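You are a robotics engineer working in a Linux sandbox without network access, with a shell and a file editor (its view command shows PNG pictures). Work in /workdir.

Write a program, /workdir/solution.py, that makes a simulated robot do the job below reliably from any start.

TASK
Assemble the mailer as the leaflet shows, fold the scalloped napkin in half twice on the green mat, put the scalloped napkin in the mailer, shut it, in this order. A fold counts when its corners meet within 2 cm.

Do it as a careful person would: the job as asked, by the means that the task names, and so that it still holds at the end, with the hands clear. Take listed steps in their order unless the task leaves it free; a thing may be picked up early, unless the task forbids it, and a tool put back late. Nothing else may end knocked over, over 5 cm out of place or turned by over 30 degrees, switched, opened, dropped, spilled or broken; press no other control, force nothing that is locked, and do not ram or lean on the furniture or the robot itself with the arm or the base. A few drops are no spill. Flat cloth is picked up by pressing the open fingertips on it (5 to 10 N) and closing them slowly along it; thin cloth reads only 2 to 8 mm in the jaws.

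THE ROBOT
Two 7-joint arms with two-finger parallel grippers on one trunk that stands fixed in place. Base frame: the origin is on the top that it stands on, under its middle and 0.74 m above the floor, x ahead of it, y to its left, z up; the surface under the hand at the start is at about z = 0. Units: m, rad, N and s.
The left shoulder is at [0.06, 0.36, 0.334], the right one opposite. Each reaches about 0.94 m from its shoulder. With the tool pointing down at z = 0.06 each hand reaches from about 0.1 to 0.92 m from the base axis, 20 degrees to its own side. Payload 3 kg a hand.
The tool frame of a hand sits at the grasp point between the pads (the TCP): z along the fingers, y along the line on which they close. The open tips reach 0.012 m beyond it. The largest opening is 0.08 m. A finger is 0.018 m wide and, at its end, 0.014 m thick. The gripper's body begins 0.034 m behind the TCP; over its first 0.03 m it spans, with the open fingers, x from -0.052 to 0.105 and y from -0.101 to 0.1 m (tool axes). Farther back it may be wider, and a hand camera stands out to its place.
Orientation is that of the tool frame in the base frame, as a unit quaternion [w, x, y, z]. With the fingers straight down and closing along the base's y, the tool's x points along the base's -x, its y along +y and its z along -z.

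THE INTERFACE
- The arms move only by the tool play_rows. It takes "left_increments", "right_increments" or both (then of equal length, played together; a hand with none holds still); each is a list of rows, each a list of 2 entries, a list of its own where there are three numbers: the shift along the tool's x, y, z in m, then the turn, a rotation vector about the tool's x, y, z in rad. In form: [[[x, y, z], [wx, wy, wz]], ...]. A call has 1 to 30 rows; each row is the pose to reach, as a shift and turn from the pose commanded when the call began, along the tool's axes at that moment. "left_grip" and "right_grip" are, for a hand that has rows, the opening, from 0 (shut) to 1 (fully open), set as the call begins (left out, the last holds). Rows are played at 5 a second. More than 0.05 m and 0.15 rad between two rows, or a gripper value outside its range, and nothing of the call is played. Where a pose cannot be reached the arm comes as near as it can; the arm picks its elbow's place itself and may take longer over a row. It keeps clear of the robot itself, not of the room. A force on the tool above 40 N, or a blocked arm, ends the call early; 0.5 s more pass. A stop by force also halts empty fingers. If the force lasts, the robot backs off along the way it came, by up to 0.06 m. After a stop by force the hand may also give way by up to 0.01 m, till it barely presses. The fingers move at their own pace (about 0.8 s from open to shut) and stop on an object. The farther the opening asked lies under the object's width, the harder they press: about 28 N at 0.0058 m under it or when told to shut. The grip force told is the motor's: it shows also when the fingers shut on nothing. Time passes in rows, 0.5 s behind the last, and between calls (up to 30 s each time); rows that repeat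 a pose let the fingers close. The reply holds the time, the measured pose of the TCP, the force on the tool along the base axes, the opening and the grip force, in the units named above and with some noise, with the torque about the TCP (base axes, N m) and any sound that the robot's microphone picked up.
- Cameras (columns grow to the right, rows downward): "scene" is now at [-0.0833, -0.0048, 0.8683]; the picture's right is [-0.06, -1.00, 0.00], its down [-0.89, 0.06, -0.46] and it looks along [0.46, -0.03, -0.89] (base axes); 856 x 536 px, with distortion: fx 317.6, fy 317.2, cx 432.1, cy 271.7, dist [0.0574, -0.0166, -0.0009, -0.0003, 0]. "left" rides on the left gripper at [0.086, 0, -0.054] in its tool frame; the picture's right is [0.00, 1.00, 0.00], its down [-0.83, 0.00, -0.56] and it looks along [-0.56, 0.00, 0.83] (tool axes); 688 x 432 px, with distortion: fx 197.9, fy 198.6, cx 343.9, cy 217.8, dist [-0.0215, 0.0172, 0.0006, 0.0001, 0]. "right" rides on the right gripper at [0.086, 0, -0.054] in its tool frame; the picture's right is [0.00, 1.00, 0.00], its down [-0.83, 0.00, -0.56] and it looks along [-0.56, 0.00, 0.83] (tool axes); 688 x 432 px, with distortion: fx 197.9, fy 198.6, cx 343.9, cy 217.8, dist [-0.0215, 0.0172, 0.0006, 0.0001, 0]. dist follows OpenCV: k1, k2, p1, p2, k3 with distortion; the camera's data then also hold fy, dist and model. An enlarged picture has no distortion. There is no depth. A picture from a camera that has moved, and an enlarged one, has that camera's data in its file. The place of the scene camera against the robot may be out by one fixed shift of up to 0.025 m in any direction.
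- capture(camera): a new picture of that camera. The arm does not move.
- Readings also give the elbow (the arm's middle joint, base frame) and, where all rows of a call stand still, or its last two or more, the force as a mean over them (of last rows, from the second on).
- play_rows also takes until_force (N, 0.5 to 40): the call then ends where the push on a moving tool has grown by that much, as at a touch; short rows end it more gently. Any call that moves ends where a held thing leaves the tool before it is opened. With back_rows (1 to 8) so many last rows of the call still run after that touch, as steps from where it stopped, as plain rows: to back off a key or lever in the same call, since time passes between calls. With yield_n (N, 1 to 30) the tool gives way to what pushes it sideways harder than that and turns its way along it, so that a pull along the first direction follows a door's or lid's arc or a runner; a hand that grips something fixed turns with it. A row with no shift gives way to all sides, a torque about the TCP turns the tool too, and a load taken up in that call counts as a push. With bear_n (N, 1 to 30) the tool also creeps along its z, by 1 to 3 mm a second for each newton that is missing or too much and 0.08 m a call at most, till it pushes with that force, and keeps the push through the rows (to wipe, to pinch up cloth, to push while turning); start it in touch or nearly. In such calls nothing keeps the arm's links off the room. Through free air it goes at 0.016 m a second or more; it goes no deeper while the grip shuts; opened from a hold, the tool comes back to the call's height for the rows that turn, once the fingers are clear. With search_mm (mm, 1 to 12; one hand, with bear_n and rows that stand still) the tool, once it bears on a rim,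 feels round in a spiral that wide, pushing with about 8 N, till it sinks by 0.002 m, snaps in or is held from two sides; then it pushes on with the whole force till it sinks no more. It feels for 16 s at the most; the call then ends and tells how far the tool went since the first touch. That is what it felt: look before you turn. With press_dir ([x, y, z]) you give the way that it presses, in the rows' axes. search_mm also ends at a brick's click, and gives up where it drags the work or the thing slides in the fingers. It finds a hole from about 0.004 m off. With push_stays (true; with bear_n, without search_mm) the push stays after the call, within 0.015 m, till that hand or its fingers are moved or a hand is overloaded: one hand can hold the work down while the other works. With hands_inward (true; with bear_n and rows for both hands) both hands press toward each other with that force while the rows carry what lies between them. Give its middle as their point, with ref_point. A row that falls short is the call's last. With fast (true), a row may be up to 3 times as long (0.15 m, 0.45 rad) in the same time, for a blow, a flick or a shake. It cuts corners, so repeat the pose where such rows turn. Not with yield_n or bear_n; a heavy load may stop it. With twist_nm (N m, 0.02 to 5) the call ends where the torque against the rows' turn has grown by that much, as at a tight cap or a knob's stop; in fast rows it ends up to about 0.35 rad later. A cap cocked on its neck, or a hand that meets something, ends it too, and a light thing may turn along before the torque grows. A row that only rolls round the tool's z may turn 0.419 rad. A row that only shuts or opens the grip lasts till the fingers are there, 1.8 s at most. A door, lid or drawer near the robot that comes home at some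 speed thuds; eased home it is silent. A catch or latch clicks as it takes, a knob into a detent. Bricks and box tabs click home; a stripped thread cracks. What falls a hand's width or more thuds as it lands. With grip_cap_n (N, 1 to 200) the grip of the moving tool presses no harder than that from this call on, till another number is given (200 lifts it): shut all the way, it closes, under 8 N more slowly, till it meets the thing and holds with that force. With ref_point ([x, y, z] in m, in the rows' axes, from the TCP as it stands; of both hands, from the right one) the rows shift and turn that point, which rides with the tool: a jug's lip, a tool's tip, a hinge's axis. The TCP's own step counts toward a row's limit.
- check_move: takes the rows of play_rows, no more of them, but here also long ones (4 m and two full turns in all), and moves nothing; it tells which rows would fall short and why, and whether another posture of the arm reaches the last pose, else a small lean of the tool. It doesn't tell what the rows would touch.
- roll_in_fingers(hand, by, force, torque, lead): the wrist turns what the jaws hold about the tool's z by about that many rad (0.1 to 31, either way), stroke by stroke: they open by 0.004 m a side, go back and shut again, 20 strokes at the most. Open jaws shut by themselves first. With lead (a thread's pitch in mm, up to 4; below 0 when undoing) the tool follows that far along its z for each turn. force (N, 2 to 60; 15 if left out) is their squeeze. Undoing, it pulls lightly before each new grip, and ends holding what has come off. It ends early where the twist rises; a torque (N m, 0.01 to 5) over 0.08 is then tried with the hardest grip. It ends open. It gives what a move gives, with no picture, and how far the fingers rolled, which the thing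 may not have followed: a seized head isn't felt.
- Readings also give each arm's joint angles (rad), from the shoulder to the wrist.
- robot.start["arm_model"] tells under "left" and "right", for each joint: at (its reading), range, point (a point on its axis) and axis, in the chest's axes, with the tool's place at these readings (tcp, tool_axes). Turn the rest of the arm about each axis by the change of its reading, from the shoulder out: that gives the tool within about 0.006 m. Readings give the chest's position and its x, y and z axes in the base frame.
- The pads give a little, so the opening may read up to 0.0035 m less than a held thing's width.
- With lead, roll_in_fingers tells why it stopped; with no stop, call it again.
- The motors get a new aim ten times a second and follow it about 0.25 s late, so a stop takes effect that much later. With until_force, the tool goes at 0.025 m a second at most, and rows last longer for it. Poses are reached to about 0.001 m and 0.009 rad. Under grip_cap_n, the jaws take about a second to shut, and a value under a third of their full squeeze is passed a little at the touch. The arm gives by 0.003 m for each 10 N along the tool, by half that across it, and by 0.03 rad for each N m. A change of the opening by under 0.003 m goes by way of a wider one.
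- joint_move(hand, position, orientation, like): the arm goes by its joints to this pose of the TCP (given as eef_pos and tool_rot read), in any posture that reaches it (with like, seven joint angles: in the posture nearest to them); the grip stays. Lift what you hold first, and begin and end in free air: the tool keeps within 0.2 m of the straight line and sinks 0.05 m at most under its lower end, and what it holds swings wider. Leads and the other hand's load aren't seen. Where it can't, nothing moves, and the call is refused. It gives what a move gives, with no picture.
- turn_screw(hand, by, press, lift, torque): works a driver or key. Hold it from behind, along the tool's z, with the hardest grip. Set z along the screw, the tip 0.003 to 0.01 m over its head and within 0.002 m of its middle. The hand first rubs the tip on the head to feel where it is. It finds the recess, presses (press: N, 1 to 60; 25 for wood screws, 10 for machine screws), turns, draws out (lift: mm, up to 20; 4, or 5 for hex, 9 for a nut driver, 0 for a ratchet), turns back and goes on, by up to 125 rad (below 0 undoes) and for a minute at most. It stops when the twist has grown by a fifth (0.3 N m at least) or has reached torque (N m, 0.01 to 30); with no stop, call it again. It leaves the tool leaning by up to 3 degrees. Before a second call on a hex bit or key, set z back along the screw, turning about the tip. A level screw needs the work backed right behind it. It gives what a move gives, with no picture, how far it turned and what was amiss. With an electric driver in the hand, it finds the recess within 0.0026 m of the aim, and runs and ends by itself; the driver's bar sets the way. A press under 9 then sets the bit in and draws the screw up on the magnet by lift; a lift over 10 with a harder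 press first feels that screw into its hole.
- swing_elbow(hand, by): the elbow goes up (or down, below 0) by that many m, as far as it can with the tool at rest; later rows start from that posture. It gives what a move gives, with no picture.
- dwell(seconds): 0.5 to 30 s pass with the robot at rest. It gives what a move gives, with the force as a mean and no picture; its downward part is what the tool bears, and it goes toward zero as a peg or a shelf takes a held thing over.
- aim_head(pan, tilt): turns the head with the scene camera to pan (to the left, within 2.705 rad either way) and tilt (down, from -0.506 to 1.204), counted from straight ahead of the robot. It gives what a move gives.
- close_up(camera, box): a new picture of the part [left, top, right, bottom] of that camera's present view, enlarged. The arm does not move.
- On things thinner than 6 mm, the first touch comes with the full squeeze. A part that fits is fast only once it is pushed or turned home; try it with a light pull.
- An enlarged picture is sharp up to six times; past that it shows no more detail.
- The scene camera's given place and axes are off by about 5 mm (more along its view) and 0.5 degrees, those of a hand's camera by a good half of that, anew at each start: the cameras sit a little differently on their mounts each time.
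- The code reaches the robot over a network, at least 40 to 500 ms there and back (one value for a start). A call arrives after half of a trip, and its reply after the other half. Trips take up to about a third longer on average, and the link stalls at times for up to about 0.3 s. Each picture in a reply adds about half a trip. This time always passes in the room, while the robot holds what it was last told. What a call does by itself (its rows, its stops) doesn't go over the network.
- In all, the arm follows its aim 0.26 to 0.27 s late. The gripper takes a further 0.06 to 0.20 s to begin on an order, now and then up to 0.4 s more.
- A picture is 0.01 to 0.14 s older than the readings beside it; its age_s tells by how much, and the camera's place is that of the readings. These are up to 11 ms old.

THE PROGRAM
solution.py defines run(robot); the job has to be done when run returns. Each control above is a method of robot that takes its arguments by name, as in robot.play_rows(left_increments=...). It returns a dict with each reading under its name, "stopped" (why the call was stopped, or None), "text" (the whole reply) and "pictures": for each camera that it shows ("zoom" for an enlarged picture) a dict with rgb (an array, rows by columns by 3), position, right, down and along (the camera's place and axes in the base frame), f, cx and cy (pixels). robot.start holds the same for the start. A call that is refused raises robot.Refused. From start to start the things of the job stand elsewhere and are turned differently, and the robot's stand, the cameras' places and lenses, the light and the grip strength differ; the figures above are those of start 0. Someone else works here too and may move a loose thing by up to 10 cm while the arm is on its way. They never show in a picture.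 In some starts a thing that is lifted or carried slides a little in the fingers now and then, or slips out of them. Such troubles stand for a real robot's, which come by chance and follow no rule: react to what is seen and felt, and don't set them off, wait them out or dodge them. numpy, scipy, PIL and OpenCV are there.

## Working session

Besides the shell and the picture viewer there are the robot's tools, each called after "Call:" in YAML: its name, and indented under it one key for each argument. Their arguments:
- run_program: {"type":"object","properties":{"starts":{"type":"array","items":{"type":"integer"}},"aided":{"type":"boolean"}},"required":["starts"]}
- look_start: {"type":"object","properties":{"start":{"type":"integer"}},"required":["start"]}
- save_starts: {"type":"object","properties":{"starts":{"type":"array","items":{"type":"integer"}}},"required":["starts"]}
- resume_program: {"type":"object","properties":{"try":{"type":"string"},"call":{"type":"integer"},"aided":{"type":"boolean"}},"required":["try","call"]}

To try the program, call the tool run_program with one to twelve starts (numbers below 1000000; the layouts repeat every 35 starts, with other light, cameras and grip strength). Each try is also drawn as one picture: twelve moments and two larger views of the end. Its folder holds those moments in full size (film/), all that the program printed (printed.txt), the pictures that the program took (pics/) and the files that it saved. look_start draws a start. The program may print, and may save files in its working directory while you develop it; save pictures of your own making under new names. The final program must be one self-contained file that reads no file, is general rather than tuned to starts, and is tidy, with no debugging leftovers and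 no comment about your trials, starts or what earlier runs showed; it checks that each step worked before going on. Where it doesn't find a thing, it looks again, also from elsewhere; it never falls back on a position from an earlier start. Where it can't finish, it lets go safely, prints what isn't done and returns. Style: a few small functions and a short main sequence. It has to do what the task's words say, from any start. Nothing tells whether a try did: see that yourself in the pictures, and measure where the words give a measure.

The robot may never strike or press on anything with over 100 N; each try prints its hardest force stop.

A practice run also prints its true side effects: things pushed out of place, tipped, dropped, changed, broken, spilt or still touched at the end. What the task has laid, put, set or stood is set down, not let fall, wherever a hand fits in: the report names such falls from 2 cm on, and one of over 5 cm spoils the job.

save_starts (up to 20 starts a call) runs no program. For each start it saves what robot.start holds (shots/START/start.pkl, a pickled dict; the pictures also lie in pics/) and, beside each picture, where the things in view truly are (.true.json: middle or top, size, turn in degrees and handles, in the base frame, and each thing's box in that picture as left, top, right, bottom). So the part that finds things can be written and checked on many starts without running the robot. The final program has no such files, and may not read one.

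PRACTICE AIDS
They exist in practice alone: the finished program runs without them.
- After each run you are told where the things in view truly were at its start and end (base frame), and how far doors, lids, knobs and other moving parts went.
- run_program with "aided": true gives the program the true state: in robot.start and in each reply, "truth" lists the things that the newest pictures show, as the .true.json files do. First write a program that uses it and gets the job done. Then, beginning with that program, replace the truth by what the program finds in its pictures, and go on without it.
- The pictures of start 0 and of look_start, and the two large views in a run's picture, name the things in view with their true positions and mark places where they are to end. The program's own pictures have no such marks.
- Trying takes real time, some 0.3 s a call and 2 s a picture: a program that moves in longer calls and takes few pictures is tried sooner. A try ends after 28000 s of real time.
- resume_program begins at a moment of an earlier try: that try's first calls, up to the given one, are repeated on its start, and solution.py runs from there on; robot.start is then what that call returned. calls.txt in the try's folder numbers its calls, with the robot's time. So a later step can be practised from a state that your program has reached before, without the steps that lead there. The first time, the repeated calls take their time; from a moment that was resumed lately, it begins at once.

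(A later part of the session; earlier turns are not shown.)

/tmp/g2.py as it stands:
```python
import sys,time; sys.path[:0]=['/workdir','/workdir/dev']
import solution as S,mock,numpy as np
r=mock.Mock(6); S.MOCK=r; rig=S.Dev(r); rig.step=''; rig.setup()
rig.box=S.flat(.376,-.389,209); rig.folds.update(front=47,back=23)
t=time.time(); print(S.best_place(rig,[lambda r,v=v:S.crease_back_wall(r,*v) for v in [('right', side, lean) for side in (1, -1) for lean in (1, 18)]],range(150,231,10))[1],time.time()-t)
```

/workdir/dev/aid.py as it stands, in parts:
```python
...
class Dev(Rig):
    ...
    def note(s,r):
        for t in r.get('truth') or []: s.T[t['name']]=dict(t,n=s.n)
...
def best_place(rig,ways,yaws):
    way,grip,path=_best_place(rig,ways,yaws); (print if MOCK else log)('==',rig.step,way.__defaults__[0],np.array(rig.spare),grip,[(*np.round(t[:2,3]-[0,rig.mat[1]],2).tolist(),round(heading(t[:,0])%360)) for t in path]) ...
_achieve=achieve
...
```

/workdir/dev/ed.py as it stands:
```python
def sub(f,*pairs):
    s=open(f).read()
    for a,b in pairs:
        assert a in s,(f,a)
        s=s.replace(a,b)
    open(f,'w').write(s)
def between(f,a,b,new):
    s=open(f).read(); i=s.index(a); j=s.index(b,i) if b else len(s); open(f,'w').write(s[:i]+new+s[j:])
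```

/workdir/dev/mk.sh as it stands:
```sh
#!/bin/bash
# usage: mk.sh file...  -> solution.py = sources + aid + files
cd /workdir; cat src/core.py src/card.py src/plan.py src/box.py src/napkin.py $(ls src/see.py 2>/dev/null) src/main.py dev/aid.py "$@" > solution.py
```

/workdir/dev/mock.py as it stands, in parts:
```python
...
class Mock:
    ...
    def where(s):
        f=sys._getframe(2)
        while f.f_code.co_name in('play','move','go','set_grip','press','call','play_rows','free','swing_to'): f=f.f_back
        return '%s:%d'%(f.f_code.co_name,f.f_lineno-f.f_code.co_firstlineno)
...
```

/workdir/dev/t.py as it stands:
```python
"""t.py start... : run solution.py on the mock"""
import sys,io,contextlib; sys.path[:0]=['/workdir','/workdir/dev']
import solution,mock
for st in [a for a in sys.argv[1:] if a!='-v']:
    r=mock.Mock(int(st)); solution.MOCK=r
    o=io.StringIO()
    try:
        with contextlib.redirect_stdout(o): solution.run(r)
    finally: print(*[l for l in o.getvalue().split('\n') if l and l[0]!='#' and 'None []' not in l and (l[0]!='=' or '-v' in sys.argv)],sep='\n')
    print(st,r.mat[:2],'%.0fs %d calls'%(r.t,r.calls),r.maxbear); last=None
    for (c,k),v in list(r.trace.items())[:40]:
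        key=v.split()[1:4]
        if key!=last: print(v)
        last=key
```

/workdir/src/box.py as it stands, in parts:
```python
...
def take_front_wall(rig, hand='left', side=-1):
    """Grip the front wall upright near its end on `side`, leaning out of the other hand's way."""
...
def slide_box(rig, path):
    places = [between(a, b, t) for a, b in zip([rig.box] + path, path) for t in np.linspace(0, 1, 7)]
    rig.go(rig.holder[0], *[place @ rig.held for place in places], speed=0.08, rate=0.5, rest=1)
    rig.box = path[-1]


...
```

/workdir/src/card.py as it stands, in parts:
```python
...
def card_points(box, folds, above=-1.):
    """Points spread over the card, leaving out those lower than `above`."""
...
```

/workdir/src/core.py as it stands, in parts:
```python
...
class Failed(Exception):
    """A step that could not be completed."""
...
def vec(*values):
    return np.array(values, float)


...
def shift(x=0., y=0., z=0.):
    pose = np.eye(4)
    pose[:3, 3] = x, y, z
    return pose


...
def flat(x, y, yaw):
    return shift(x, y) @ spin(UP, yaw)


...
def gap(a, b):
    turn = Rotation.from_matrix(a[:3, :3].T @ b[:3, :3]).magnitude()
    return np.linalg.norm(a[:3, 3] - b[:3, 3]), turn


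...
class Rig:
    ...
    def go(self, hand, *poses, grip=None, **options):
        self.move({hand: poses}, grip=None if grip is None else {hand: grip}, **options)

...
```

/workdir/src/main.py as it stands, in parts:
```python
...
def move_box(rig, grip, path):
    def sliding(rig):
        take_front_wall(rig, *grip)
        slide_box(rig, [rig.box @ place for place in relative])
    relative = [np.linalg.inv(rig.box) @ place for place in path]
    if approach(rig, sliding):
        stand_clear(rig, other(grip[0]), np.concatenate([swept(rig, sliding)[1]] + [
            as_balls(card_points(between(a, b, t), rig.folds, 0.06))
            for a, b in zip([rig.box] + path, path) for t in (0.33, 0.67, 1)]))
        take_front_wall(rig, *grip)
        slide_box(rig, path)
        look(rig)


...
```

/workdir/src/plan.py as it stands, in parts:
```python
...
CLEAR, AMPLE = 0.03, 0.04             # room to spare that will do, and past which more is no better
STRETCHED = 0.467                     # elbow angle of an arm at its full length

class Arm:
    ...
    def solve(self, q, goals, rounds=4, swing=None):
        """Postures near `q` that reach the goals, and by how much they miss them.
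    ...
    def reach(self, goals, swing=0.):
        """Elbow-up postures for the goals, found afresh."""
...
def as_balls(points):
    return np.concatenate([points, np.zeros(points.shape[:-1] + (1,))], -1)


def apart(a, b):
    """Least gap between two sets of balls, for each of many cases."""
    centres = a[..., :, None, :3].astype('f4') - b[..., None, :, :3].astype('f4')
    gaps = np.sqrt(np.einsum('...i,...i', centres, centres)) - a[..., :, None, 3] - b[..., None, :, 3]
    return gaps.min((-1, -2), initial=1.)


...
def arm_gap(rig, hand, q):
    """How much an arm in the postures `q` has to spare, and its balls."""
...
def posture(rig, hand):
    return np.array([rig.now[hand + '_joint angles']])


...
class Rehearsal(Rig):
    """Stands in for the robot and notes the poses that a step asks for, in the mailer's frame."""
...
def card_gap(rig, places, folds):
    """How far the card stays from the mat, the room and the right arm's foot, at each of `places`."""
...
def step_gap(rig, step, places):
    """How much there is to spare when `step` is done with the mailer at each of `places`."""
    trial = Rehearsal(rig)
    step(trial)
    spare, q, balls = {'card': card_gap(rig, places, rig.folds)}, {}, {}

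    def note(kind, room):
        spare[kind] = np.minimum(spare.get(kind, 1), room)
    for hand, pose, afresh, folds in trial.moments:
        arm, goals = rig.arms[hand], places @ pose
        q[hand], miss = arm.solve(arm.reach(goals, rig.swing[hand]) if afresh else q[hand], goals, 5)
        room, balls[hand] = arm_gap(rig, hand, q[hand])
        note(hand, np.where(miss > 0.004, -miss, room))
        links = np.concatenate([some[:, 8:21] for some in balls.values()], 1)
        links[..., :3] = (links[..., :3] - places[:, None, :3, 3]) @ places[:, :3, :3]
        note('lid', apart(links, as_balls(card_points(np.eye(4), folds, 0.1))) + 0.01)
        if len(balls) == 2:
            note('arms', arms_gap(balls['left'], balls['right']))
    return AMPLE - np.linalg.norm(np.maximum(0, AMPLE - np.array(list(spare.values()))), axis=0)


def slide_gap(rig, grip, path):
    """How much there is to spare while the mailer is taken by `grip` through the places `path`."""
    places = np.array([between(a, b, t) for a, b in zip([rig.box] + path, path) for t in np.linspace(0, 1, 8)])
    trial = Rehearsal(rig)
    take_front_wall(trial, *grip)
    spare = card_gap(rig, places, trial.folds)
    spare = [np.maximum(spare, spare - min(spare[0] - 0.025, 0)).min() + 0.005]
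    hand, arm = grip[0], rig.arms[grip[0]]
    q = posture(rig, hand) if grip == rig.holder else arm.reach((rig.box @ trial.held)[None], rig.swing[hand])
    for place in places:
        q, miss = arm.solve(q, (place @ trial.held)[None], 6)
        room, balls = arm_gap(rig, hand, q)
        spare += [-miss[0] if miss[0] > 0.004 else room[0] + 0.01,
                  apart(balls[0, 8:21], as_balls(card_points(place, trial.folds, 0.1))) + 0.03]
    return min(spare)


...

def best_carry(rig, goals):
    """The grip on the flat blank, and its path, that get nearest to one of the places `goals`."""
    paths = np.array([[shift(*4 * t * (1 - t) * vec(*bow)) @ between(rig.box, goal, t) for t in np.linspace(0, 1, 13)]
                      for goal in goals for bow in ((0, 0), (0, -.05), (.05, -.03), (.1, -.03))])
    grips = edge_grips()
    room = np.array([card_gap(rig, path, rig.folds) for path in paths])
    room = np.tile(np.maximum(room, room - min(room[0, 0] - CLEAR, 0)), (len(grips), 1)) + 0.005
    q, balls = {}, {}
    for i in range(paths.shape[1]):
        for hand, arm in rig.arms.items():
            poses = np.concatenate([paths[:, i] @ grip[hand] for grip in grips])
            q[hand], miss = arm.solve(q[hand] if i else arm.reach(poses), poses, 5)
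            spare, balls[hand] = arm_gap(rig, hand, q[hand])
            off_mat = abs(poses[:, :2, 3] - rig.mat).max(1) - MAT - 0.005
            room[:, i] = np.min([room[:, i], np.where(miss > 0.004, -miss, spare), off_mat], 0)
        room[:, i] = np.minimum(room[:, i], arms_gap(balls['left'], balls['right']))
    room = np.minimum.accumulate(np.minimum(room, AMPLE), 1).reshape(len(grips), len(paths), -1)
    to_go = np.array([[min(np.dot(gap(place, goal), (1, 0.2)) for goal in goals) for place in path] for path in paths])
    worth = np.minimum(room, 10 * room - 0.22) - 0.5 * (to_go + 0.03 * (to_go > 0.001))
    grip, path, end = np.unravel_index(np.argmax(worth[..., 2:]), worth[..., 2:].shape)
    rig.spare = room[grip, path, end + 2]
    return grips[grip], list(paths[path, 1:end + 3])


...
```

```bash
cd /workdir; cat /tmp/m1.txt | cut -c1-170; pkill -f t.py; python3 - <<'E'
import sys; sys.path.insert(0,'dev')
from ed import *
between('src/plan.py','def slide_gap','def best_carry','''def card_clearance(rig, paths, folds):
    """`card_gap` along paths that all begin where the mailer is; what is tight there already does not count."""
    room = np.array([card_gap(rig, path, folds) for path in paths])
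    return np.maximum(room, room - min(room[0, 0] - 0.025, 0)) + 0.005


def slide_gap(rig, grip, paths):
    """How much an arm has to spare while it takes the mailer by `grip` along each of the `paths`."""
    trial = Rehearsal(rig)
    take_front_wall(trial, *grip)
    hand, arm, lid = grip[0], rig.arms[grip[0]], as_balls(card_points(np.eye(4), trial.folds, 0.1))
    q = posture(rig, hand) if grip == rig.holder else arm.reach((rig.box @ trial.held)[None], rig.swing[hand])
    q, spare = np.tile(q, (len(paths), 1)), 1
    for places in paths.swapaxes(0, 1):
        q, miss = arm.solve(q, places @ trial.held, 5)
        room, balls = arm_gap(rig, hand, q)
        spare = np.minimum(spare, np.minimum(np.where(miss > 0.004, -miss, room + 0.01),
                                             apart(seen_from(places, balls[:, 8:21]), lid) + 0.025))
    return spare


def bowed_path(start, end, bow):
    return [shift(*4 * t * (1 - t) * vec(*bow)) @ between(start, end, t) for t in np.linspace(0, 1, 13)]


def best_place(rig, ways, yaws):
    """Which of the `ways` of doing a step has most room, and where the mailer should stand for it.

    Returns the way, the grip on the front wall that takes the mailer there (None if it may stay) and its path.
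    """
    here = [step_gap(rig, way, rig.box[None])[0] for way in ways]
    rig.spare = max(here),
    if max(here) < CLEAR:
        places = np.array([flat(x, rig.mat[1] - y, yaw) for x in np.arange(0.28, 0.56, 0.03)
                           for y in np.arange(0.29, 0.58, 0.03) for yaw in yaws])
        places = places[card_gap(rig, places, rig.folds) > 0.015]
        spare = np.array([step_gap(rig, way, places) for way in ways])
        worth = spare.max(0) - [np.dot(gap(rig.box, place), (0.02, 0.004)) for place in places]
        options = [(i, share, bow) for i in np.argsort(-worth)[:20] if spare[:, i].max() > max(here) + 0.006
                   for share in (1, 0.6, 0.3) for bow in ((0, 0), (0, -.05), (.06, -.06), (-.06, -.06), (0, -.12))]
        if options:
            paths = np.array([bowed_path(rig.box, between(rig.box, places[i], share), bow) for i, share, bow in options])
            card = card_clearance(rig, paths, {**rig.folds, 'front': 85}).min(1)
            room = np.minimum([slide_gap(rig, grip, paths) for grip in GRIPS], card)
            score = 2 * np.minimum(room, CLEAR) + np.array([[0.002 * (grip == rig.holder)] for grip in GRIPS]) + [
                worth[i] - 0.008 * (share < 1) - 0.02 * (1 - share) - 0.02 * np.linalg.norm(bow)
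                for i, share, bow in options]
            grip, option = np.unravel_index(np.argmax(score), score.shape)
            if room[grip, option] > min(max(here), 0.02):
                rig.spare += spare[:, options[option][0]].max(), room[grip, option]
                return ways[spare[:, options[option][0]].argmax()], GRIPS[grip], list(paths[option, 1:])
    if max(here) < -0.02:
        raise Failed('there is no room for the hands')
    return ways[np.argmax(here)], None, []


''')
sub('src/plan.py',("""        links[..., :3] = (links[..., :3] - places[:, None, :3, 3]) @ places[:, :3, :3]
        note('lid', apart(links, as_balls""","""        note('lid', apart(seen_from(places, links), as_balls"""),
("def apart(a, b):",'''def seen_from(places, balls):
    return np.concatenate([(balls[..., :3] - places[:, None, :3, 3]) @ places[:, :3, :3], balls[..., 3:]], -1)


def apart(a, b):'''),
("""    paths = np.array([[shift(*4 * t * (1 - t) * vec(*bow)) @ between(rig.box, goal, t) for t in np.linspace(0, 1, 13)]
                      for goal in goals for bow""","""    paths = np.array([bowed_path(rig.box, goal, bow)
                      for goal in goals for bow"""),
("""    room = np.array([card_gap(rig, path, rig.folds) for path in paths])
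    room = np.tile(np.maximum(room, room - min(room[0, 0] - CLEAR, 0)), (len(grips), 1)) + 0.005
""","""    room = np.tile(card_clearance(rig, paths, rig.folds), (len(grips), 1))
"""),
("STRETCHED =","GRIPS = [('left', -1), ('right', 1), ('left', 1), ('right', -1)]     # hand and end of the front wall\nSTRETCHED ="))
sub('src/box.py',("""    places = [between(a, b, t) for a, b in zip([rig.box] + path, path) for t in np.linspace(0, 1, 7)]
    rig.go(rig.holder[0], *[place @ rig.held for place in places]""","""    rig.go(rig.holder[0], *[place @ rig.held for place in [rig.box] + path]"""))
sub('src/main.py',("""            as_balls(card_points(between(a, b, t), rig.folds, 0.06))
            for a, b in zip([rig.box] + path, path) for t in (0.33, 0.67, 1)]))""","""            as_balls(card_points(place, rig.folds, 0.06)) for place in path[2::3]]))"""))
sub('dev/aid.py',("for t in path]); return way","for t in path[-1:]]); return way"))
E
dev/mk.sh dev/g1.py; python3 /tmp/g2.py; time timeout 200 python3 dev/t.py -v 6 | cut -c1-170
```

```text
     route spare right 0.008 stand_clear [ 0.42  -0.47   0.312]
     route spare right 0.011 carry_blank [ 0.266 -0.522  0.033]
facing 180  M=(263,-292,2,84,0) == raise_back_wall () [-0.028  0.011  0.025] ('left', -1) [(0.38, -0.45, 200), (0.37, -0.35, 220)]
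== raise_back_wall () [0.009 0.018 0.03 ] ('left', -1) [(0.4, -0.29, 220)]
== crease_back_wall ('right', 1, 18) [-0.046  0.019  0.022] ('left', -1) [(0.4, -0.29, 208)]
== crease_back_wall ('right', 1, 18) [-0.008  0.029  0.03 ] ('left', 1) [(0.46, -0.38, 150)]
stops
6 [0.32 0.08] 496s 212 calls 26
!83 approach>travel>travel r reach -0.046 [ 0.25 -0.51  0.1 ] q[ 0.3 -1.2 -1.6  3.  -1.6  1.2  1.8]
!190 make_room>move_box>take_front_wall l pole -0.000 [ 0.29 -0.16  0.02] q[ 1.8  0.7 -0.6  2.1  0.3  0.4  1.6]
!195 make_room>move_box>take_front_wall>grasp>set_grip l pole -0.005 [ 0.3  -0.16  0.03] q[ 1.8  0.7 -0.6  2.1  0.3  0.4  1.6]
!196 make_room>move_box>slide_box l pole -0.005 [ 0.3  -0.16  0.03] q[ 1.9  0.7 -0.6  2.1  0.3  0.4  1.6]
facing 180  M=(329,-228,2,70,0) == raise_back_wall () [-0.089  0.04   0.059] ('left', -1) [(0.46, -0.41, 190)]
== crease_back_wall ('right', 1, 18) [-0.043  0.04   0.055] ('right', 1) [(0.46, -0.32, 190)]
stops
2 [0.37 0.18] 369s 154 calls 26
==  ('right', 1, 18) [-0.074  0.017  0.026] ('left', -1) [(0.4, -0.44, 191)]
('left', -1) 4.217819690704346
     route spare left 0.002 stand_clear [0.33  0.05  0.212]
facing 180  M=(263,-292,2,84,0)      route spare left 0.004 approach [ 0.535 -0.239  0.14 ]
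     route spare left 0.009 approach [ 0.26  -0.233  0.14 ]
     route spare right -0.002 carry_blank [ 0.233 -0.528  0.033]
== raise_back_wall () [-0.028  0.008  0.041] ('left', 1) [(0.43, -0.44, 190)]
== raise_back_wall () [-0.016  0.011  0.041] ('left', 1) [(0.4, -0.44, 190)]
== raise_back_wall () [0.011 0.018 0.024] ('left', 1) [(0.4, -0.39, 199)]
== raise_back_wall () [-0.016  0.011  0.024] ('left', 1) [(0.4, -0.44, 190)]
== crease_back_wall ('right', 1, 18) [-0.106  0.029  0.039] ('left', 1) [(0.46, -0.38, 150)]
     route spare left -0.006 approach [ 0.316 -0.28   0.14 ]
stops
6 [0.32 0.08] 644s 287 calls 26
!54 place_blank>carry_blank l leaflet -0.003 [ 0.54 -0.25  0.02] q[ 1.4  1.5 -1.1  0.9  1.2  1.2  2. ]
!57 place_blank>carry_blank>travel>travel l leaflet -0.001 [ 0.54 -0.25  0.08] q[ 1.4  1.4 -1.2  1.   1.2  1.3  1.9]
!59 place_blank>carry_blank l leaflet -0.004 [ 0.54 -0.25  0.02] q[ 1.4  1.5 -1.1  0.9  1.2  1.2  1.9]
!70 place_blank>approach>travel>travel l leaflet -0.004 [ 0.54 -0.25  0.08] q[ 1.5  1.4 -1.1  1.   1.2  1.3  1.9]
!71 place_blank>carry_blank>travel>travel l leaflet -0.005 [ 0.54 -0.24  0.14] q[ 1.5  1.3 -1.2  1.   1.2  1.4  1.9]
!73 place_blank>carry_blank l leaflet -0.012 [ 0.54 -0.24  0.02] q[ 1.4  1.5 -1.1  1.   1.2  1.2  1.9]
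!84 approach>stand_clear>travel>travel l leaflet -0.010 [ 0.54 -0.24  0.1 ] q[ 1.5  1.4 -1.2  1.1  1.2  1.3  1.9]
!147 place_blank>approach>travel>travel l leaflet -0.006 [ 0.54 -0.24  0.21] q[ 1.5  1.3 -1.4  1.   1.3  1.6  1.9]
!148 place_blank>carry_blank>travel>travel l leaflet -0.012 [ 0.54 -0.24  0.14] q[ 1.5  1.4 -1.3  1.1  1.3  1.5  1.9]
!152 place_blank>carry_blank l leaflet -0.018 [ 0.54 -0.24  0.02] q[ 1.5  1.5 -1.1  1.   1.2  1.2  1.9]
!163 place_blank>approach>travel>travel l leaflet -0.017 [ 0.53 -0.24  0.08] q[ 1.5  1.4 -1.2  1.1  1.2  1.3  1.9]
!164 place_blank>carry_blank>travel>travel l leaflet -0.017 [ 0.53 -0.23  0.14] q[ 1.5  1.3 -1.3  1.1  1.2  1.4  1.9]
!166 place_blank>carry_blank l leaflet -0.022 [ 0.53 -0.23  0.02] q[ 1.5  1.5 -1.1  1.1  1.2  1.2  1.9]
real	0m33.659s
user	0m33.288s
sys	0m0.440s
```

```bash
cd /workdir; python3 - <<'E'
import sys; sys.path.insert(0,'dev')
from ed import *
sub('src/plan.py',("for share in (1, 0.6, 0.3) for bow in ((0, 0), (0, -.05), (.06, -.06), (-.06, -.06), (0, -.12))]","""for share in (1, 0.6, 0.3)[:1 if max(here) > 0 else 3]
                   for bow in ((0, 0), (0, -.05), (.06, -.06), (-.06, -.06), (0, -.12))]"""),
("score = 2 * np.minimum(room, CLEAR) +","score = np.minimum(0.3 * np.minimum(room, AMPLE), 3 * room - 0.054) +"))
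E
dev/mk.sh dev/g1.py; time timeout 200 python3 dev/t.py -v 6 | grep -v '^!' | cut -c1-170
```

```text
     route spare left 0.002 stand_clear [0.33  0.05  0.212]
facing 180  M=(263,-292,2,84,0)      route spare left 0.004 approach [ 0.535 -0.239  0.14 ]
     route spare left 0.009 approach [ 0.26  -0.233  0.14 ]
     route spare right -0.002 carry_blank [ 0.233 -0.528  0.033]
== raise_back_wall () [-0.028  0.008  0.041] ('left', 1) [(0.43, -0.44, 190)]
== raise_back_wall () [-0.016  0.011  0.041] ('left', 1) [(0.4, -0.44, 190)]
== raise_back_wall () [0.011 0.018 0.012] ('left', -1) [(0.4, -0.29, 220)]
== crease_back_wall ('right', 1, 18) [-0.046  0.019  0.022] ('left', -1) [(0.4, -0.29, 208)]
== crease_back_wall ('right', 1, 18) [-0.008  0.029  0.03 ] ('left', 1) [(0.46, -0.38, 150)]
stops
6 [0.32 0.08] 639s 284 calls 26
real	0m35.249s
user	0m34.794s
sys	0m0.416s
```

Call:
run_program:
  starts: [0,2,4,6,9,12,13,14,22,33]
  aided: true

```text
start 0: the program ran to its end; ended at 358 s after 215 calls; force stops 1, the hardest at 40 N; side effects: none; picture: runs/063_start0/film.png
truly, at the start (base frame, m): mailer middle [0.413, -0.335, 0.002], turned 133.0 degrees; scalloped napkin middle [0.366, 0.079, 0.003], its own corners [[0.237, 0.201, 0.004], [0.243, -0.044, 0.004], [0.49, -0.039, 0.004], [0.484, 0.205, 0.004]], 100% lying open; green mat top [0.37, 0.08, 0.003], turned -90.0 degrees; mailer inside top [0.41, -0.338, 0.003], turned 133.0 degrees; mailer leaflet middle [0.647, 0.063, 0.133], turned -90.0 degrees; mailer left outer wall middle [0.497, -0.425, 0.002], turned to 0.0 degrees (shut 90.0, open 0.0); mailer front wall middle [0.494, -0.26, 0.002], turned to 0.0 degrees (shut 90.0, open 0.0); mailer back wall middle [0.332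, -0.41, 0.002], turned to -0.0 degrees (shut 90.0, open 0.0); mailer left wall top middle [0.515, -0.445, 0.002], turned to 0.0 degrees (shut 90.0, open 0.0); mailer right outer wall middle [0.33, -0.245, 0.002], turned to 0.0 degrees (shut 90.0, open 0.0); mailer left inner wall middle [0.534, -0.464, 0.002], turned to 0.0 degrees (shut 90.0, open 0.0); mailer left front ear middle [0.584, -0.358, 0.002], turned to -0.0 degrees (shut 90.0, open 0.0); mailer left back ear middle [0.425, -0.507, 0.002], turned to 0.0 degrees (shut 90.0, open 0.0); mailer right wall top middle [0.311, -0.225, 0.002], turned to 0.0 degrees (shut 90.0, open 0.0); mailer right front ear middle [0.402, -0.163, 0.002], turned to -0.0 degrees (shut 90.0, open 0.0); mailer right back ear middle [0.242, -0.312, 0.002], turned to 0.0 degrees (shut 90.0, open 0.0)
truly, at the end (base frame, m): mailer middle [0.428, -0.242, 0.002], turned 171.0 degrees; scalloped napkin middle [0.366, 0.079, 0.003], its own corners [[0.237, 0.201, 0.004], [0.243, -0.044, 0.004], [0.49, -0.039, 0.004], [0.484, 0.205, 0.004]], 100% lying open; green mat top [0.37, 0.08, 0.003], turned -90.0 degrees; mailer inside top [0.428, -0.246, 0.003], turned 171.0 degrees; mailer tuck flap middle [0.406, -0.377, 0.234], turned to 1.1 degrees (shut 90.0, open 0.0); mailer right inner wall middle [0.254, -0.213, 0.002], turned to 0.2 degrees (shut 90.0, open 0.0); mailer right wall top middle [0.28, -0.217, 0.002], turned to -0.2 degrees (shut 90.0, open 0.0); mailer right outer wall middle [0.307, -0.222, 0.002], turned to 0.0 degrees (shut 90.0, open 0.0); mailer right front ear middle [0.313, -0.121, 0.02], turned to 0.4 degrees (shut 90.0, open 0.0); mailer right back ear middle [0.281, -0.312, 0.023], turned to -1.1 degrees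 (shut 90.0, open 0.0); mailer lid middle [0.409, -0.356, 0.131], turned to 2.5 degrees (shut 90.0, open 0.0); mailer right lid wing middle [0.306, -0.34, 0.137], turned to 0.8 degrees (shut 90.0, open 0.0); mailer left lid wing middle [0.512, -0.375, 0.136], turned to 0.1 degrees (shut 90.0, open 0.0); mailer back wall middle [0.413, -0.333, 0.025], turned to 75.6 degrees (shut 90.0, open 0.0); mailer front wall middle [0.445, -0.142, 0.02], turned to 51.8 degrees (shut 90.0, open 0.0); mailer left back ear middle [0.545, -0.355, 0.023], turned to -1.0 degrees (shut 90.0, open 0.0)
truly, parts that move: mailer left outer wall turns from 90 (shut) to 0 (open) degrees: 0 at the start, 0 to 0.7 on the way, 0 at the end; mailer front wall turns from 90 (shut) to 0 (open) degrees: 0 at the start, -0.1 to 103 on the way, 51.8 at the end; mailer back wall turns from 90 (shut) to 0 (open) degrees: -0 at the start, -0 to 137.7 on the way, 75.6 at the end; mailer left wall top turns from 90 (shut) to 0 (open) degrees: 0 at the start, 0 to 0 on the way, -0 at the end; mailer right outer wall turns from 90 (shut) to 0 (open) degrees: 0 at the start, -0.1 to 1.1 on the way, 0 at the end; mailer left inner wall turns from 90 (shut) to 0 (open) degrees: 0 at the start, 0 to 0 on the way, -0 at the end; mailer left front ear turns from 90 (shut) to 0 (open) degrees: -0 at the start, -0 to 0.9 on the way, 0.3 at the end; mailer left back ear turns from 90 (shut) to 0 (open) degrees: 0 at the start, -1.1 to 0.1 on the way, -1 at the end
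facing 180  p4.5:F p3.5:t0/s0 p6:t5/s0 p4.5:t5/s0 raise_front_[104] raise_back_w[149] crease_back_[200] stops #39 walk_edge_up:17 #41 walk_edge_up:17

start 2: the program ran to its end; ended at 209 s after 108 calls; force stops 0; side effects: pressed on wallx- with the arm or base; picture: runs/063_start2/film.png
truly, at the start (base frame, m): mailer middle [0.329, -0.228, 0.002], turned 70.0 degrees; scalloped napkin middle [0.366, 0.179, 0.003], its own corners [[0.238, 0.3, 0.004], [0.243, 0.056, 0.004], [0.49, 0.06, 0.004], [0.484, 0.305, 0.004]], 100% lying open; green mat top [0.37, 0.18, 0.003], turned -90.0 degrees; mailer inside top [0.325, -0.227, 0.003], turned 70.0 degrees; mailer leaflet middle [0.628, 0.223, 0.133], turned -88.0 degrees; mailer front wall middle [0.433, -0.266, 0.002], turned to 0.0 degrees (shut 90.0, open 0.0); mailer left front ear middle [0.385, -0.391, 0.002], turned to -0.0 degrees (shut 90.0, open 0.0); mailer right front ear middle [0.478, -0.14, 0.002], turned to -0.0 degrees (shut 90.0, open 0.0); mailer left outer wall middle [0.287, -0.343, 0.002], turned to 0.0 degrees (shut 90.0, open 0.0); mailer right outer wall middle [0.371, -0.113, 0.002], turned to 0.0 degrees (shut 90.0, open 0.0); mailer left wall top middle [0.277, -0.369, 0.002], turned to 0.0 degrees (shut 90.0, open 0.0); mailer right wall top middle [0.381, -0.087, 0.002], turned to 0.0 degrees (shut 90.0, open 0.0); mailer left inner wall middle [0.268, -0.394, 0.002], turned to 0.0 degrees (shut 90.0, open 0.0); round seal middle [0.437, 0.475, 0.05], turned -90.0 degrees; mailer right inner wall middle [0.39, -0.062, 0.002], turned to 0.0 degrees (shut 90.0, open 0.0); seal block middle [0.465, 0.475, 0.025], turned -90.0 degrees
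truly, at the end (base frame, m): mailer middle [0.348, -0.231, 0.002], turned 114.0 degrees; scalloped napkin middle [0.366, 0.179, 0.003], its own corners [[0.238, 0.3, 0.004], [0.243, 0.056, 0.004], [0.49, 0.06, 0.004], [0.484, 0.305, 0.004]], 100% lying open; green mat top [0.37, 0.18, 0.003], turned -90.0 degrees; mailer inside top [0.344, -0.232, 0.003], turned 114.0 degrees; mailer right front ear middle [0.393, -0.064, 0.002], turned to 0.9 degrees (shut 90.0, open 0.0); mailer right inner wall middle [0.276, -0.069, 0.002], turned to 0.0 degrees (shut 90.0, open 0.0); mailer right wall top middle [0.287, -0.094, 0.002], turned to 0.2 degrees (shut 90.0, open 0.0); mailer leaflet middle [0.628, 0.223, 0.133], turned -88.0 degrees; mailer right outer wall middle [0.298, -0.119, 0.002], turned to 0.1 degrees (shut 90.0, open 0.0); mailer left outer wall middle [0.398, -0.343, 0.002], turned to 0.0 degrees (shut 90.0, open 0.0); mailer front wall middle [0.449, -0.186, 0.002], turned to 0.0 degrees (shut 90.0, open 0.0); round seal middle [0.437, 0.475, 0.05], turned -90.0 degrees; mailer left wall top middle [0.409, -0.368, 0.002], turned to -0.0 degrees (shut 90.0, open 0.0); mailer left front ear middle [0.502, -0.309, 0.002], turned to 0.5 degrees (shut 90.0, open 0.0); mailer left inner wall middle [0.42, -0.392, 0.002], turned to 0.1 degrees (shut 90.0, open 0.0); mailer right back ear middle [0.193, -0.153, 0.002], turned to 0.0 degrees (shut 90.0, open 0.0)
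truly, parts that move: mailer front wall turns from 90 (shut) to 0 (open) degrees: 0 at the start, 0 to 0 on the way, 0 at the end; mailer left front ear turns from 90 (shut) to 0 (open) degrees: -0 at the start, -0 to 1.2 on the way, 0.5 at the end; mailer right front ear turns from 90 (shut) to 0 (open) degrees: -0 at the start, -0 to 1.2 on the way, 0.9 at the end; mailer left outer wall turns from 90 (shut) to 0 (open) degrees: 0 at the start, 0 to 0 on the way, 0 at the end; mailer right outer wall turns from 90 (shut) to 0 (open) degrees: 0 at the start, 0 to 0.6 on the way, 0.1 at the end; mailer left wall top turns from 90 (shut) to 0 (open) degrees: 0 at the start, 0 to 0 on the way, -0 at the end; mailer right wall top turns from 90 (shut) to 0 (open) degrees: 0 at the start, 0 to 0.2 on the way, 0.2 at the end; mailer left inner wall turns from 90 (shut) to 0 (open) degrees: 0 at the start, 0 to 0.1 on the way, 0.1 at the end

FAILED a move was stopped: stopped (right hand): the arm was blocked (forearm on something outside); the commanded pose is now the measured one
stops #108 approach:11

start 4: the program ran to its end; ended at 456 s after 333 calls; force stops 0; side effects: none; picture: runs/063_start4/film.png
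truly, at the start (base frame, m): mailer middle [0.274, -0.28, 0.002], turned -156.0 degrees; scalloped napkin middle [0.316, 0.129, 0.003], its own corners [[0.187, 0.251, 0.004], [0.193, 0.006, 0.004], [0.44, 0.011, 0.004], [0.434, 0.255, 0.004]], 100% lying open; green mat top [0.32, 0.13, 0.003], turned -90.0 degrees; mailer inside top [0.275, -0.283, 0.003], turned -156.0 degrees; mailer leaflet middle [0.594, 0.118, 0.133], turned -89.0 degrees; mailer left lid wing middle [0.46, -0.443, 0.002], turned to 0.0 degrees (shut 90.0, open 0.0); mailer left back ear middle [0.44, -0.325, 0.002], turned to 0.0 degrees (shut 90.0, open 0.0); mailer left inner wall middle [0.435, -0.208, 0.002], turned to 0.0 degrees (shut 90.0, open 0.0); mailer left wall top middle [0.411, -0.219, 0.002], turned to 0.0 degrees (shut 90.0, open 0.0); mailer lid middle [0.362, -0.48, 0.002], turned to 0.0 degrees (shut 90.0, open 0.0); mailer left outer wall middle [0.386, -0.23, 0.002], turned to 0.0 degrees (shut 90.0, open 0.0); mailer back wall middle [0.318, -0.381, 0.002], turned to -0.0 degrees (shut 90.0, open 0.0); mailer tuck flap middle [0.405, -0.577, 0.002], turned to 0.0 degrees (shut 90.0, open 0.0); mailer left front ear middle [0.352, -0.125, 0.002], turned to -0.0 degrees (shut 90.0, open 0.0); mailer right lid wing middle [0.269, -0.528, 0.002], turned to 0.0 degrees (shut 90.0, open 0.0)
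truly, at the end (base frame, m): mailer middle [0.429, -0.199, 0.002], turned 169.0 degrees; scalloped napkin middle [0.316, 0.129, 0.003], its own corners [[0.187, 0.251, 0.004], [0.193, 0.006, 0.004], [0.44, 0.011, 0.004], [0.434, 0.255, 0.004]], 100% lying open; green mat top [0.32, 0.13, 0.003], turned -90.0 degrees; mailer inside top [0.429, -0.203, 0.003], turned 169.0 degrees; mailer tuck flap middle [0.405, -0.326, 0.236], turned to 1.2 degrees (shut 90.0, open 0.0); mailer right inner wall middle [0.256, -0.167, 0.002], turned to 0.1 degrees (shut 90.0, open 0.0); mailer right wall top middle [0.282, -0.172, 0.002], turned to -0.1 degrees (shut 90.0, open 0.0); mailer right outer wall middle [0.309, -0.177, 0.002], turned to 0.0 degrees (shut 90.0, open 0.0); mailer right back ear middle [0.281, -0.266, 0.024], turned to -0.9 degrees (shut 90.0, open 0.0); mailer lid middle [0.409, -0.31, 0.132], turned to 4.3 degrees (shut 90.0, open 0.0); mailer right front ear middle [0.317, -0.074, 0.018], turned to 0.4 degrees (shut 90.0, open 0.0); mailer right lid wing middle [0.306, -0.291, 0.137], turned to 0.6 degrees (shut 90.0, open 0.0); mailer left lid wing middle [0.511, -0.33, 0.137], turned to 0.1 degrees (shut 90.0, open 0.0); mailer back wall middle [0.412, -0.29, 0.025], turned to 76.0 degrees (shut 90.0, open 0.0); mailer front wall middle [0.448, -0.098, 0.019], turned to 46.0 degrees (shut 90.0, open 0.0); mailer left back ear middle [0.544, -0.315, 0.024], turned to -0.9 degrees (shut 90.0, open 0.0)
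truly, parts that move: mailer left lid wing turns from 90 (shut) to 0 (open) degrees: 0 at the start, 0 to 0.1 on the way, 0.1 at the end; mailer left back ear turns from 90 (shut) to 0 (open) degrees: 0 at the start, -0.9 to 1 on the way, -0.9 at the end; mailer left inner wall turns from 90 (shut) to 0 (open) degrees: 0 at the start, 0 to 0 on the way, -0 at the end; mailer left wall top turns from 90 (shut) to 0 (open) degrees: 0 at the start, 0 to 0 on the way, -0 at the end; mailer lid turns from 90 (shut) to 0 (open) degrees: 0 at the start, -0.8 to 16.6 on the way, 4.3 at the end; mailer left outer wall turns from 90 (shut) to 0 (open) degrees: 0 at the start, 0 to 0.5 on the way, 0 at the end; mailer back wall turns from 90 (shut) to 0 (open) degrees: -0 at the start, -0 to 137.5 on the way, 76 at the end; mailer tuck flap turns from 90 (shut) to 0 (open) degrees: 0 at the start, 0 to 1.3 on the way, 1.2 at the end
facing 180  p4.5:t4/s0 p3.5:t4/s0 p6:t4/s0 p4.5:t4/s0 raise_front_[237] raise_back_w[275] crease_back_[318] stops

start 6: the program ran to its end; ended at 584 s after 420 calls; force stops 0; side effects: none; picture: runs/063_start6/film.png
truly, at the start (base frame, m): mailer middle [0.263, -0.292, 0.002], turned 84.0 degrees; scalloped napkin middle [0.316, 0.079, 0.003], its own corners [[0.188, 0.2, 0.004], [0.193, -0.044, 0.004], [0.44, -0.04, 0.004], [0.434, 0.205, 0.004]], 100% lying open; green mat top [0.32, 0.08, 0.003], turned -90.0 degrees; mailer inside top [0.259, -0.292, 0.003], turned 84.0 degrees; mailer leaflet middle [0.599, 0.01, 0.133], turned -90.0 degrees; mailer front wall middle [0.373, -0.304, 0.002], turned to 0.0 degrees (shut 90.0, open 0.0); mailer left front ear middle [0.358, -0.437, 0.002], turned to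 -0.0 degrees (shut 90.0, open 0.0); mailer right front ear middle [0.386, -0.171, 0.002], turned to -0.0 degrees (shut 90.0, open 0.0); mailer left outer wall middle [0.25, -0.414, 0.002], turned to 0.0 degrees (shut 90.0, open 0.0); mailer right inner wall middle [0.281, -0.117, 0.002], turned to 0.0 degrees (shut 90.0, open 0.0); mailer left wall top middle [0.247, -0.442, 0.002], turned to 0.0 degrees (shut 90.0, open 0.0); mailer right wall top middle [0.279, -0.143, 0.002], turned to 0.0 degrees (shut 90.0, open 0.0); mailer left inner wall middle [0.245, -0.468, 0.002], turned to 0.0 degrees (shut 90.0, open 0.0); mailer right outer wall middle [0.276, -0.171, 0.002], turned to 0.0 degrees (shut 90.0, open 0.0); mailer back wall middle [0.153, -0.281, 0.002], turned to -0.0 degrees (shut 90.0, open 0.0)
truly, at the end (base frame, m): mailer middle [0.456, -0.299, 0.002], turned 153.0 degrees; scalloped napkin middle [0.316, 0.079, 0.003], its own corners [[0.188, 0.2, 0.004], [0.193, -0.044, 0.004], [0.44, -0.04, 0.004], [0.434, 0.205, 0.004]], 100% lying open; green mat top [0.32, 0.08, 0.003], turned -90.0 degrees; mailer inside top [0.454, -0.302, 0.003], turned 153.0 degrees; mailer right inner wall middle [0.298, -0.219, 0.002], turned to 0.1 degrees (shut 90.0, open 0.0); mailer tuck flap middle [0.401, -0.408, 0.237], turned to 0.4 degrees (shut 90.0, open 0.0); mailer right wall top middle [0.322, -0.231, 0.002], turned to -0.1 degrees (shut 90.0, open 0.0); mailer right outer wall middle [0.346, -0.244, 0.002], turned to 0.0 degrees (shut 90.0, open 0.0); mailer right front ear middle [0.382, -0.148, 0.019], turned to -0.0 degrees (shut 90.0, open 0.0); mailer right back ear middle [0.295, -0.322, 0.023], turned to 0.1 degrees (shut 90.0, open 0.0); mailer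 lid middle [0.407, -0.397, 0.132], turned to 10.0 degrees (shut 90.0, open 0.0); mailer right lid wing middle [0.313, -0.351, 0.137], turned to 0.5 degrees (shut 90.0, open 0.0); mailer left lid wing middle [0.5, -0.444, 0.137], turned to 1.3 degrees (shut 90.0, open 0.0); mailer back wall middle [0.414, -0.382, 0.025], turned to 73.3 degrees (shut 90.0, open 0.0); mailer front wall middle [0.502, -0.208, 0.02], turned to 50.1 degrees (shut 90.0, open 0.0); mailer left back ear middle [0.533, -0.443, 0.023], turned to -1.4 degrees (shut 90.0, open 0.0)
truly, parts that move: mailer front wall turns from 90 (shut) to 0 (open) degrees: 0 at the start, -0.1 to 100.9 on the way, 50.1 at the end; mailer left front ear turns from 90 (shut) to 0 (open) degrees: -0 at the start, -45.7 to 3 on the way, -38.8 at the end; mailer right front ear turns from 90 (shut) to 0 (open) degrees: -0 at the start, -0.4 to 3.2 on the way, -0 at the end; mailer left outer wall turns from 90 (shut) to 0 (open) degrees: 0 at the start, -0.1 to 7.3 on the way, 0 at the end; mailer right inner wall turns from 90 (shut) to 0 (open) degrees: 0 at the start, -0.8 to 0.8 on the way, 0.1 at the end; mailer left wall top turns from 90 (shut) to 0 (open) degrees: 0 at the start, 0 to 44.6 on the way, 25.2 at the end; mailer right wall top turns from 90 (shut) to 0 (open) degrees: 0 at the start, -1.3 to 0.9 on the way, -0.1 at the end; mailer left inner wall turns from 90 (shut) to 0 (open) degrees: 0 at the start, 0 to 23.1 on the way, 11.2 at the end
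facing 180  p4.5:t4/s0 p3.5:t4/s0 p6:t4/s0 p4.5:t4/s0 raise_front_[259] raise_back_w[327,360] crease_back_[405] stops

start 9: the program ran to its end; ended at 362 s after 240 calls; force stops 0; side effects: none; picture: runs/063_start9/film.png
truly, at the start (base frame, m): mailer middle [0.337, -0.364, 0.002], turned 120.0 degrees; scalloped napkin middle [0.316, 0.129, 0.003], its own corners [[0.187, 0.251, 0.004], [0.193, 0.006, 0.004], [0.44, 0.011, 0.004], [0.434, 0.255, 0.004]], 100% lying open; green mat top [0.32, 0.13, 0.003], turned -90.0 degrees; mailer inside top [0.333, -0.366, 0.003], turned 120.0 degrees; mailer leaflet middle [0.588, 0.126, 0.133], turned -91.0 degrees; mailer left inner wall middle [0.424, -0.518, 0.002], turned to 0.0 degrees (shut 90.0, open 0.0); mailer left wall top middle [0.411, -0.495, 0.002], turned to 0.0 degrees (shut 90.0, open 0.0); mailer left outer wall middle [0.397, -0.471, 0.002], turned to 0.0 degrees (shut 90.0, open 0.0); mailer left front ear middle [0.498, -0.427, 0.002], turned to -0.0 degrees (shut 90.0, open 0.0); mailer left back ear middle [0.308, -0.534, 0.002], turned to 0.0 degrees (shut 90.0, open 0.0); mailer front wall middle [0.433, -0.31, 0.002], turned to 0.0 degrees (shut 90.0, open 0.0); mailer back wall middle [0.24, -0.419, 0.002], turned to -0.0 degrees (shut 90.0, open 0.0); mailer right outer wall middle [0.276, -0.258, 0.002], turned to 0.0 degrees (shut 90.0, open 0.0); mailer lid middle [0.146, -0.472, 0.002], turned to 0.0 degrees (shut 90.0, open 0.0); mailer right front ear middle [0.366, -0.194, 0.002], turned to -0.0 degrees (shut 90.0, open 0.0); mailer right wall top middle [0.263, -0.234, 0.002], turned to 0.0 degrees (shut 90.0, open 0.0)
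truly, at the end (base frame, m): mailer middle [0.428, -0.194, 0.002], turned 171.0 degrees; scalloped napkin middle [0.316, 0.129, 0.003], its own corners [[0.187, 0.251, 0.004], [0.193, 0.006, 0.004], [0.44, 0.011, 0.004], [0.434, 0.255, 0.004]], 100% lying open; green mat top [0.32, 0.13, 0.003], turned -90.0 degrees; mailer inside top [0.427, -0.198, 0.003], turned 171.0 degrees; mailer tuck flap middle [0.405, -0.335, 0.233], turned to 1.1 degrees (shut 90.0, open 0.0); mailer right inner wall middle [0.254, -0.165, 0.002], turned to 0.1 degrees (shut 90.0, open 0.0); mailer right wall top middle [0.28, -0.169, 0.002], turned to -0.1 degrees (shut 90.0, open 0.0); mailer right outer wall middle [0.307, -0.174, 0.002], turned to 0.0 degrees (shut 90.0, open 0.0); mailer lid middle [0.409, -0.311, 0.13], turned to 1.1 degrees (shut 90.0, open 0.0); mailer right back ear middle [0.281, -0.264, 0.023], turned to -0.9 degrees (shut 90.0, open 0.0); mailer right front ear middle [0.312, -0.072, 0.019], turned to 0.2 degrees (shut 90.0, open 0.0); mailer right lid wing middle [0.306, -0.295, 0.136], turned to 0.6 degrees (shut 90.0, open 0.0); mailer left lid wing middle [0.512, -0.329, 0.136], turned to 0.0 degrees (shut 90.0, open 0.0); mailer back wall middle [0.413, -0.285, 0.025], turned to 75.1 degrees (shut 90.0, open 0.0); mailer front wall middle [0.445, -0.093, 0.02], turned to 49.5 degrees (shut 90.0, open 0.0); mailer left back ear middle [0.545, -0.307, 0.023], turned to -0.9 degrees (shut 90.0, open 0.0)
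truly, parts that move: mailer left inner wall turns from 90 (shut) to 0 (open) degrees: 0 at the start, 0 to 0 on the way, -0 at the end; mailer left wall top turns from 90 (shut) to 0 (open) degrees: 0 at the start, 0 to 0 on the way, -0 at the end; mailer left outer wall turns from 90 (shut) to 0 (open) degrees: 0 at the start, 0 to 0.6 on the way, 0 at the end; mailer left front ear turns from 90 (shut) to 0 (open) degrees: -0 at the start, -0 to 1.1 on the way, 0.2 at the end; mailer left back ear turns from 90 (shut) to 0 (open) degrees: 0 at the start, -0.9 to 0.1 on the way, -0.9 at the end; mailer front wall turns from 90 (shut) to 0 (open) degrees: 0 at the start, -0.1 to 99.2 on the way, 49.5 at the end; mailer back wall turns from 90 (shut) to 0 (open) degrees: -0 at the start, -0 to 137.7 on the way, 75.1 at the end; mailer right outer wall turns from 90 (shut) to 0 (open) degrees: 0 at the start, -0.1 to 0.8 on the way, 0 at the end
facing 180  p4.5:t0/s0 p3.5:t4/s0 p6:t5/s0 p4.5:t4/s0 raise_front_[145] raise_back_w[182] crease_back_[225] stops

start 12: the program ran to its end; ended at 328 s after 167 calls; force stops 0; side effects: none; picture: runs/063_start12/film.png
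truly, at the start (base frame, m): mailer middle [0.408, -0.252, 0.002], turned 174.0 degrees; scalloped napkin middle [0.366, 0.179, 0.003], its own corners [[0.237, 0.301, 0.004], [0.243, 0.056, 0.004], [0.49, 0.061, 0.004], [0.484, 0.305, 0.004]], 100% lying open; green mat top [0.37, 0.18, 0.003], turned -90.0 degrees; mailer inside top [0.408, -0.256, 0.003], turned 174.0 degrees; mailer leaflet middle [0.639, 0.206, 0.133], turned -88.0 degrees; mailer left outer wall middle [0.53, -0.265, 0.002], turned to 0.0 degrees (shut 90.0, open 0.0); mailer back wall middle [0.396, -0.362, 0.002], turned to -0.0 degrees (shut 90.0, open 0.0); mailer left wall top middle [0.557, -0.269, 0.002], turned to 0.0 degrees (shut 90.0, open 0.0); mailer front wall middle [0.421, -0.142, 0.002], turned to 0.0 degrees (shut 90.0, open 0.0); mailer left back ear middle [0.529, -0.375, 0.002], turned to 0.0 degrees (shut 90.0, open 0.0); mailer left inner wall middle [0.584, -0.271, 0.002], turned to 0.0 degrees (shut 90.0, open 0.0); mailer left front ear middle [0.553, -0.158, 0.002], turned to -0.0 degrees (shut 90.0, open 0.0); mailer right outer wall middle [0.287, -0.238, 0.002], turned to 0.0 degrees (shut 90.0, open 0.0); mailer right wall top middle [0.259, -0.235, 0.002], turned to 0.0 degrees (shut 90.0, open 0.0); mailer right back ear middle [0.263, -0.346, 0.002], turned to 0.0 degrees (shut 90.0, open 0.0); mailer right front ear middle [0.287, -0.128, 0.002], turned to -0.0 degrees (shut 90.0, open 0.0)
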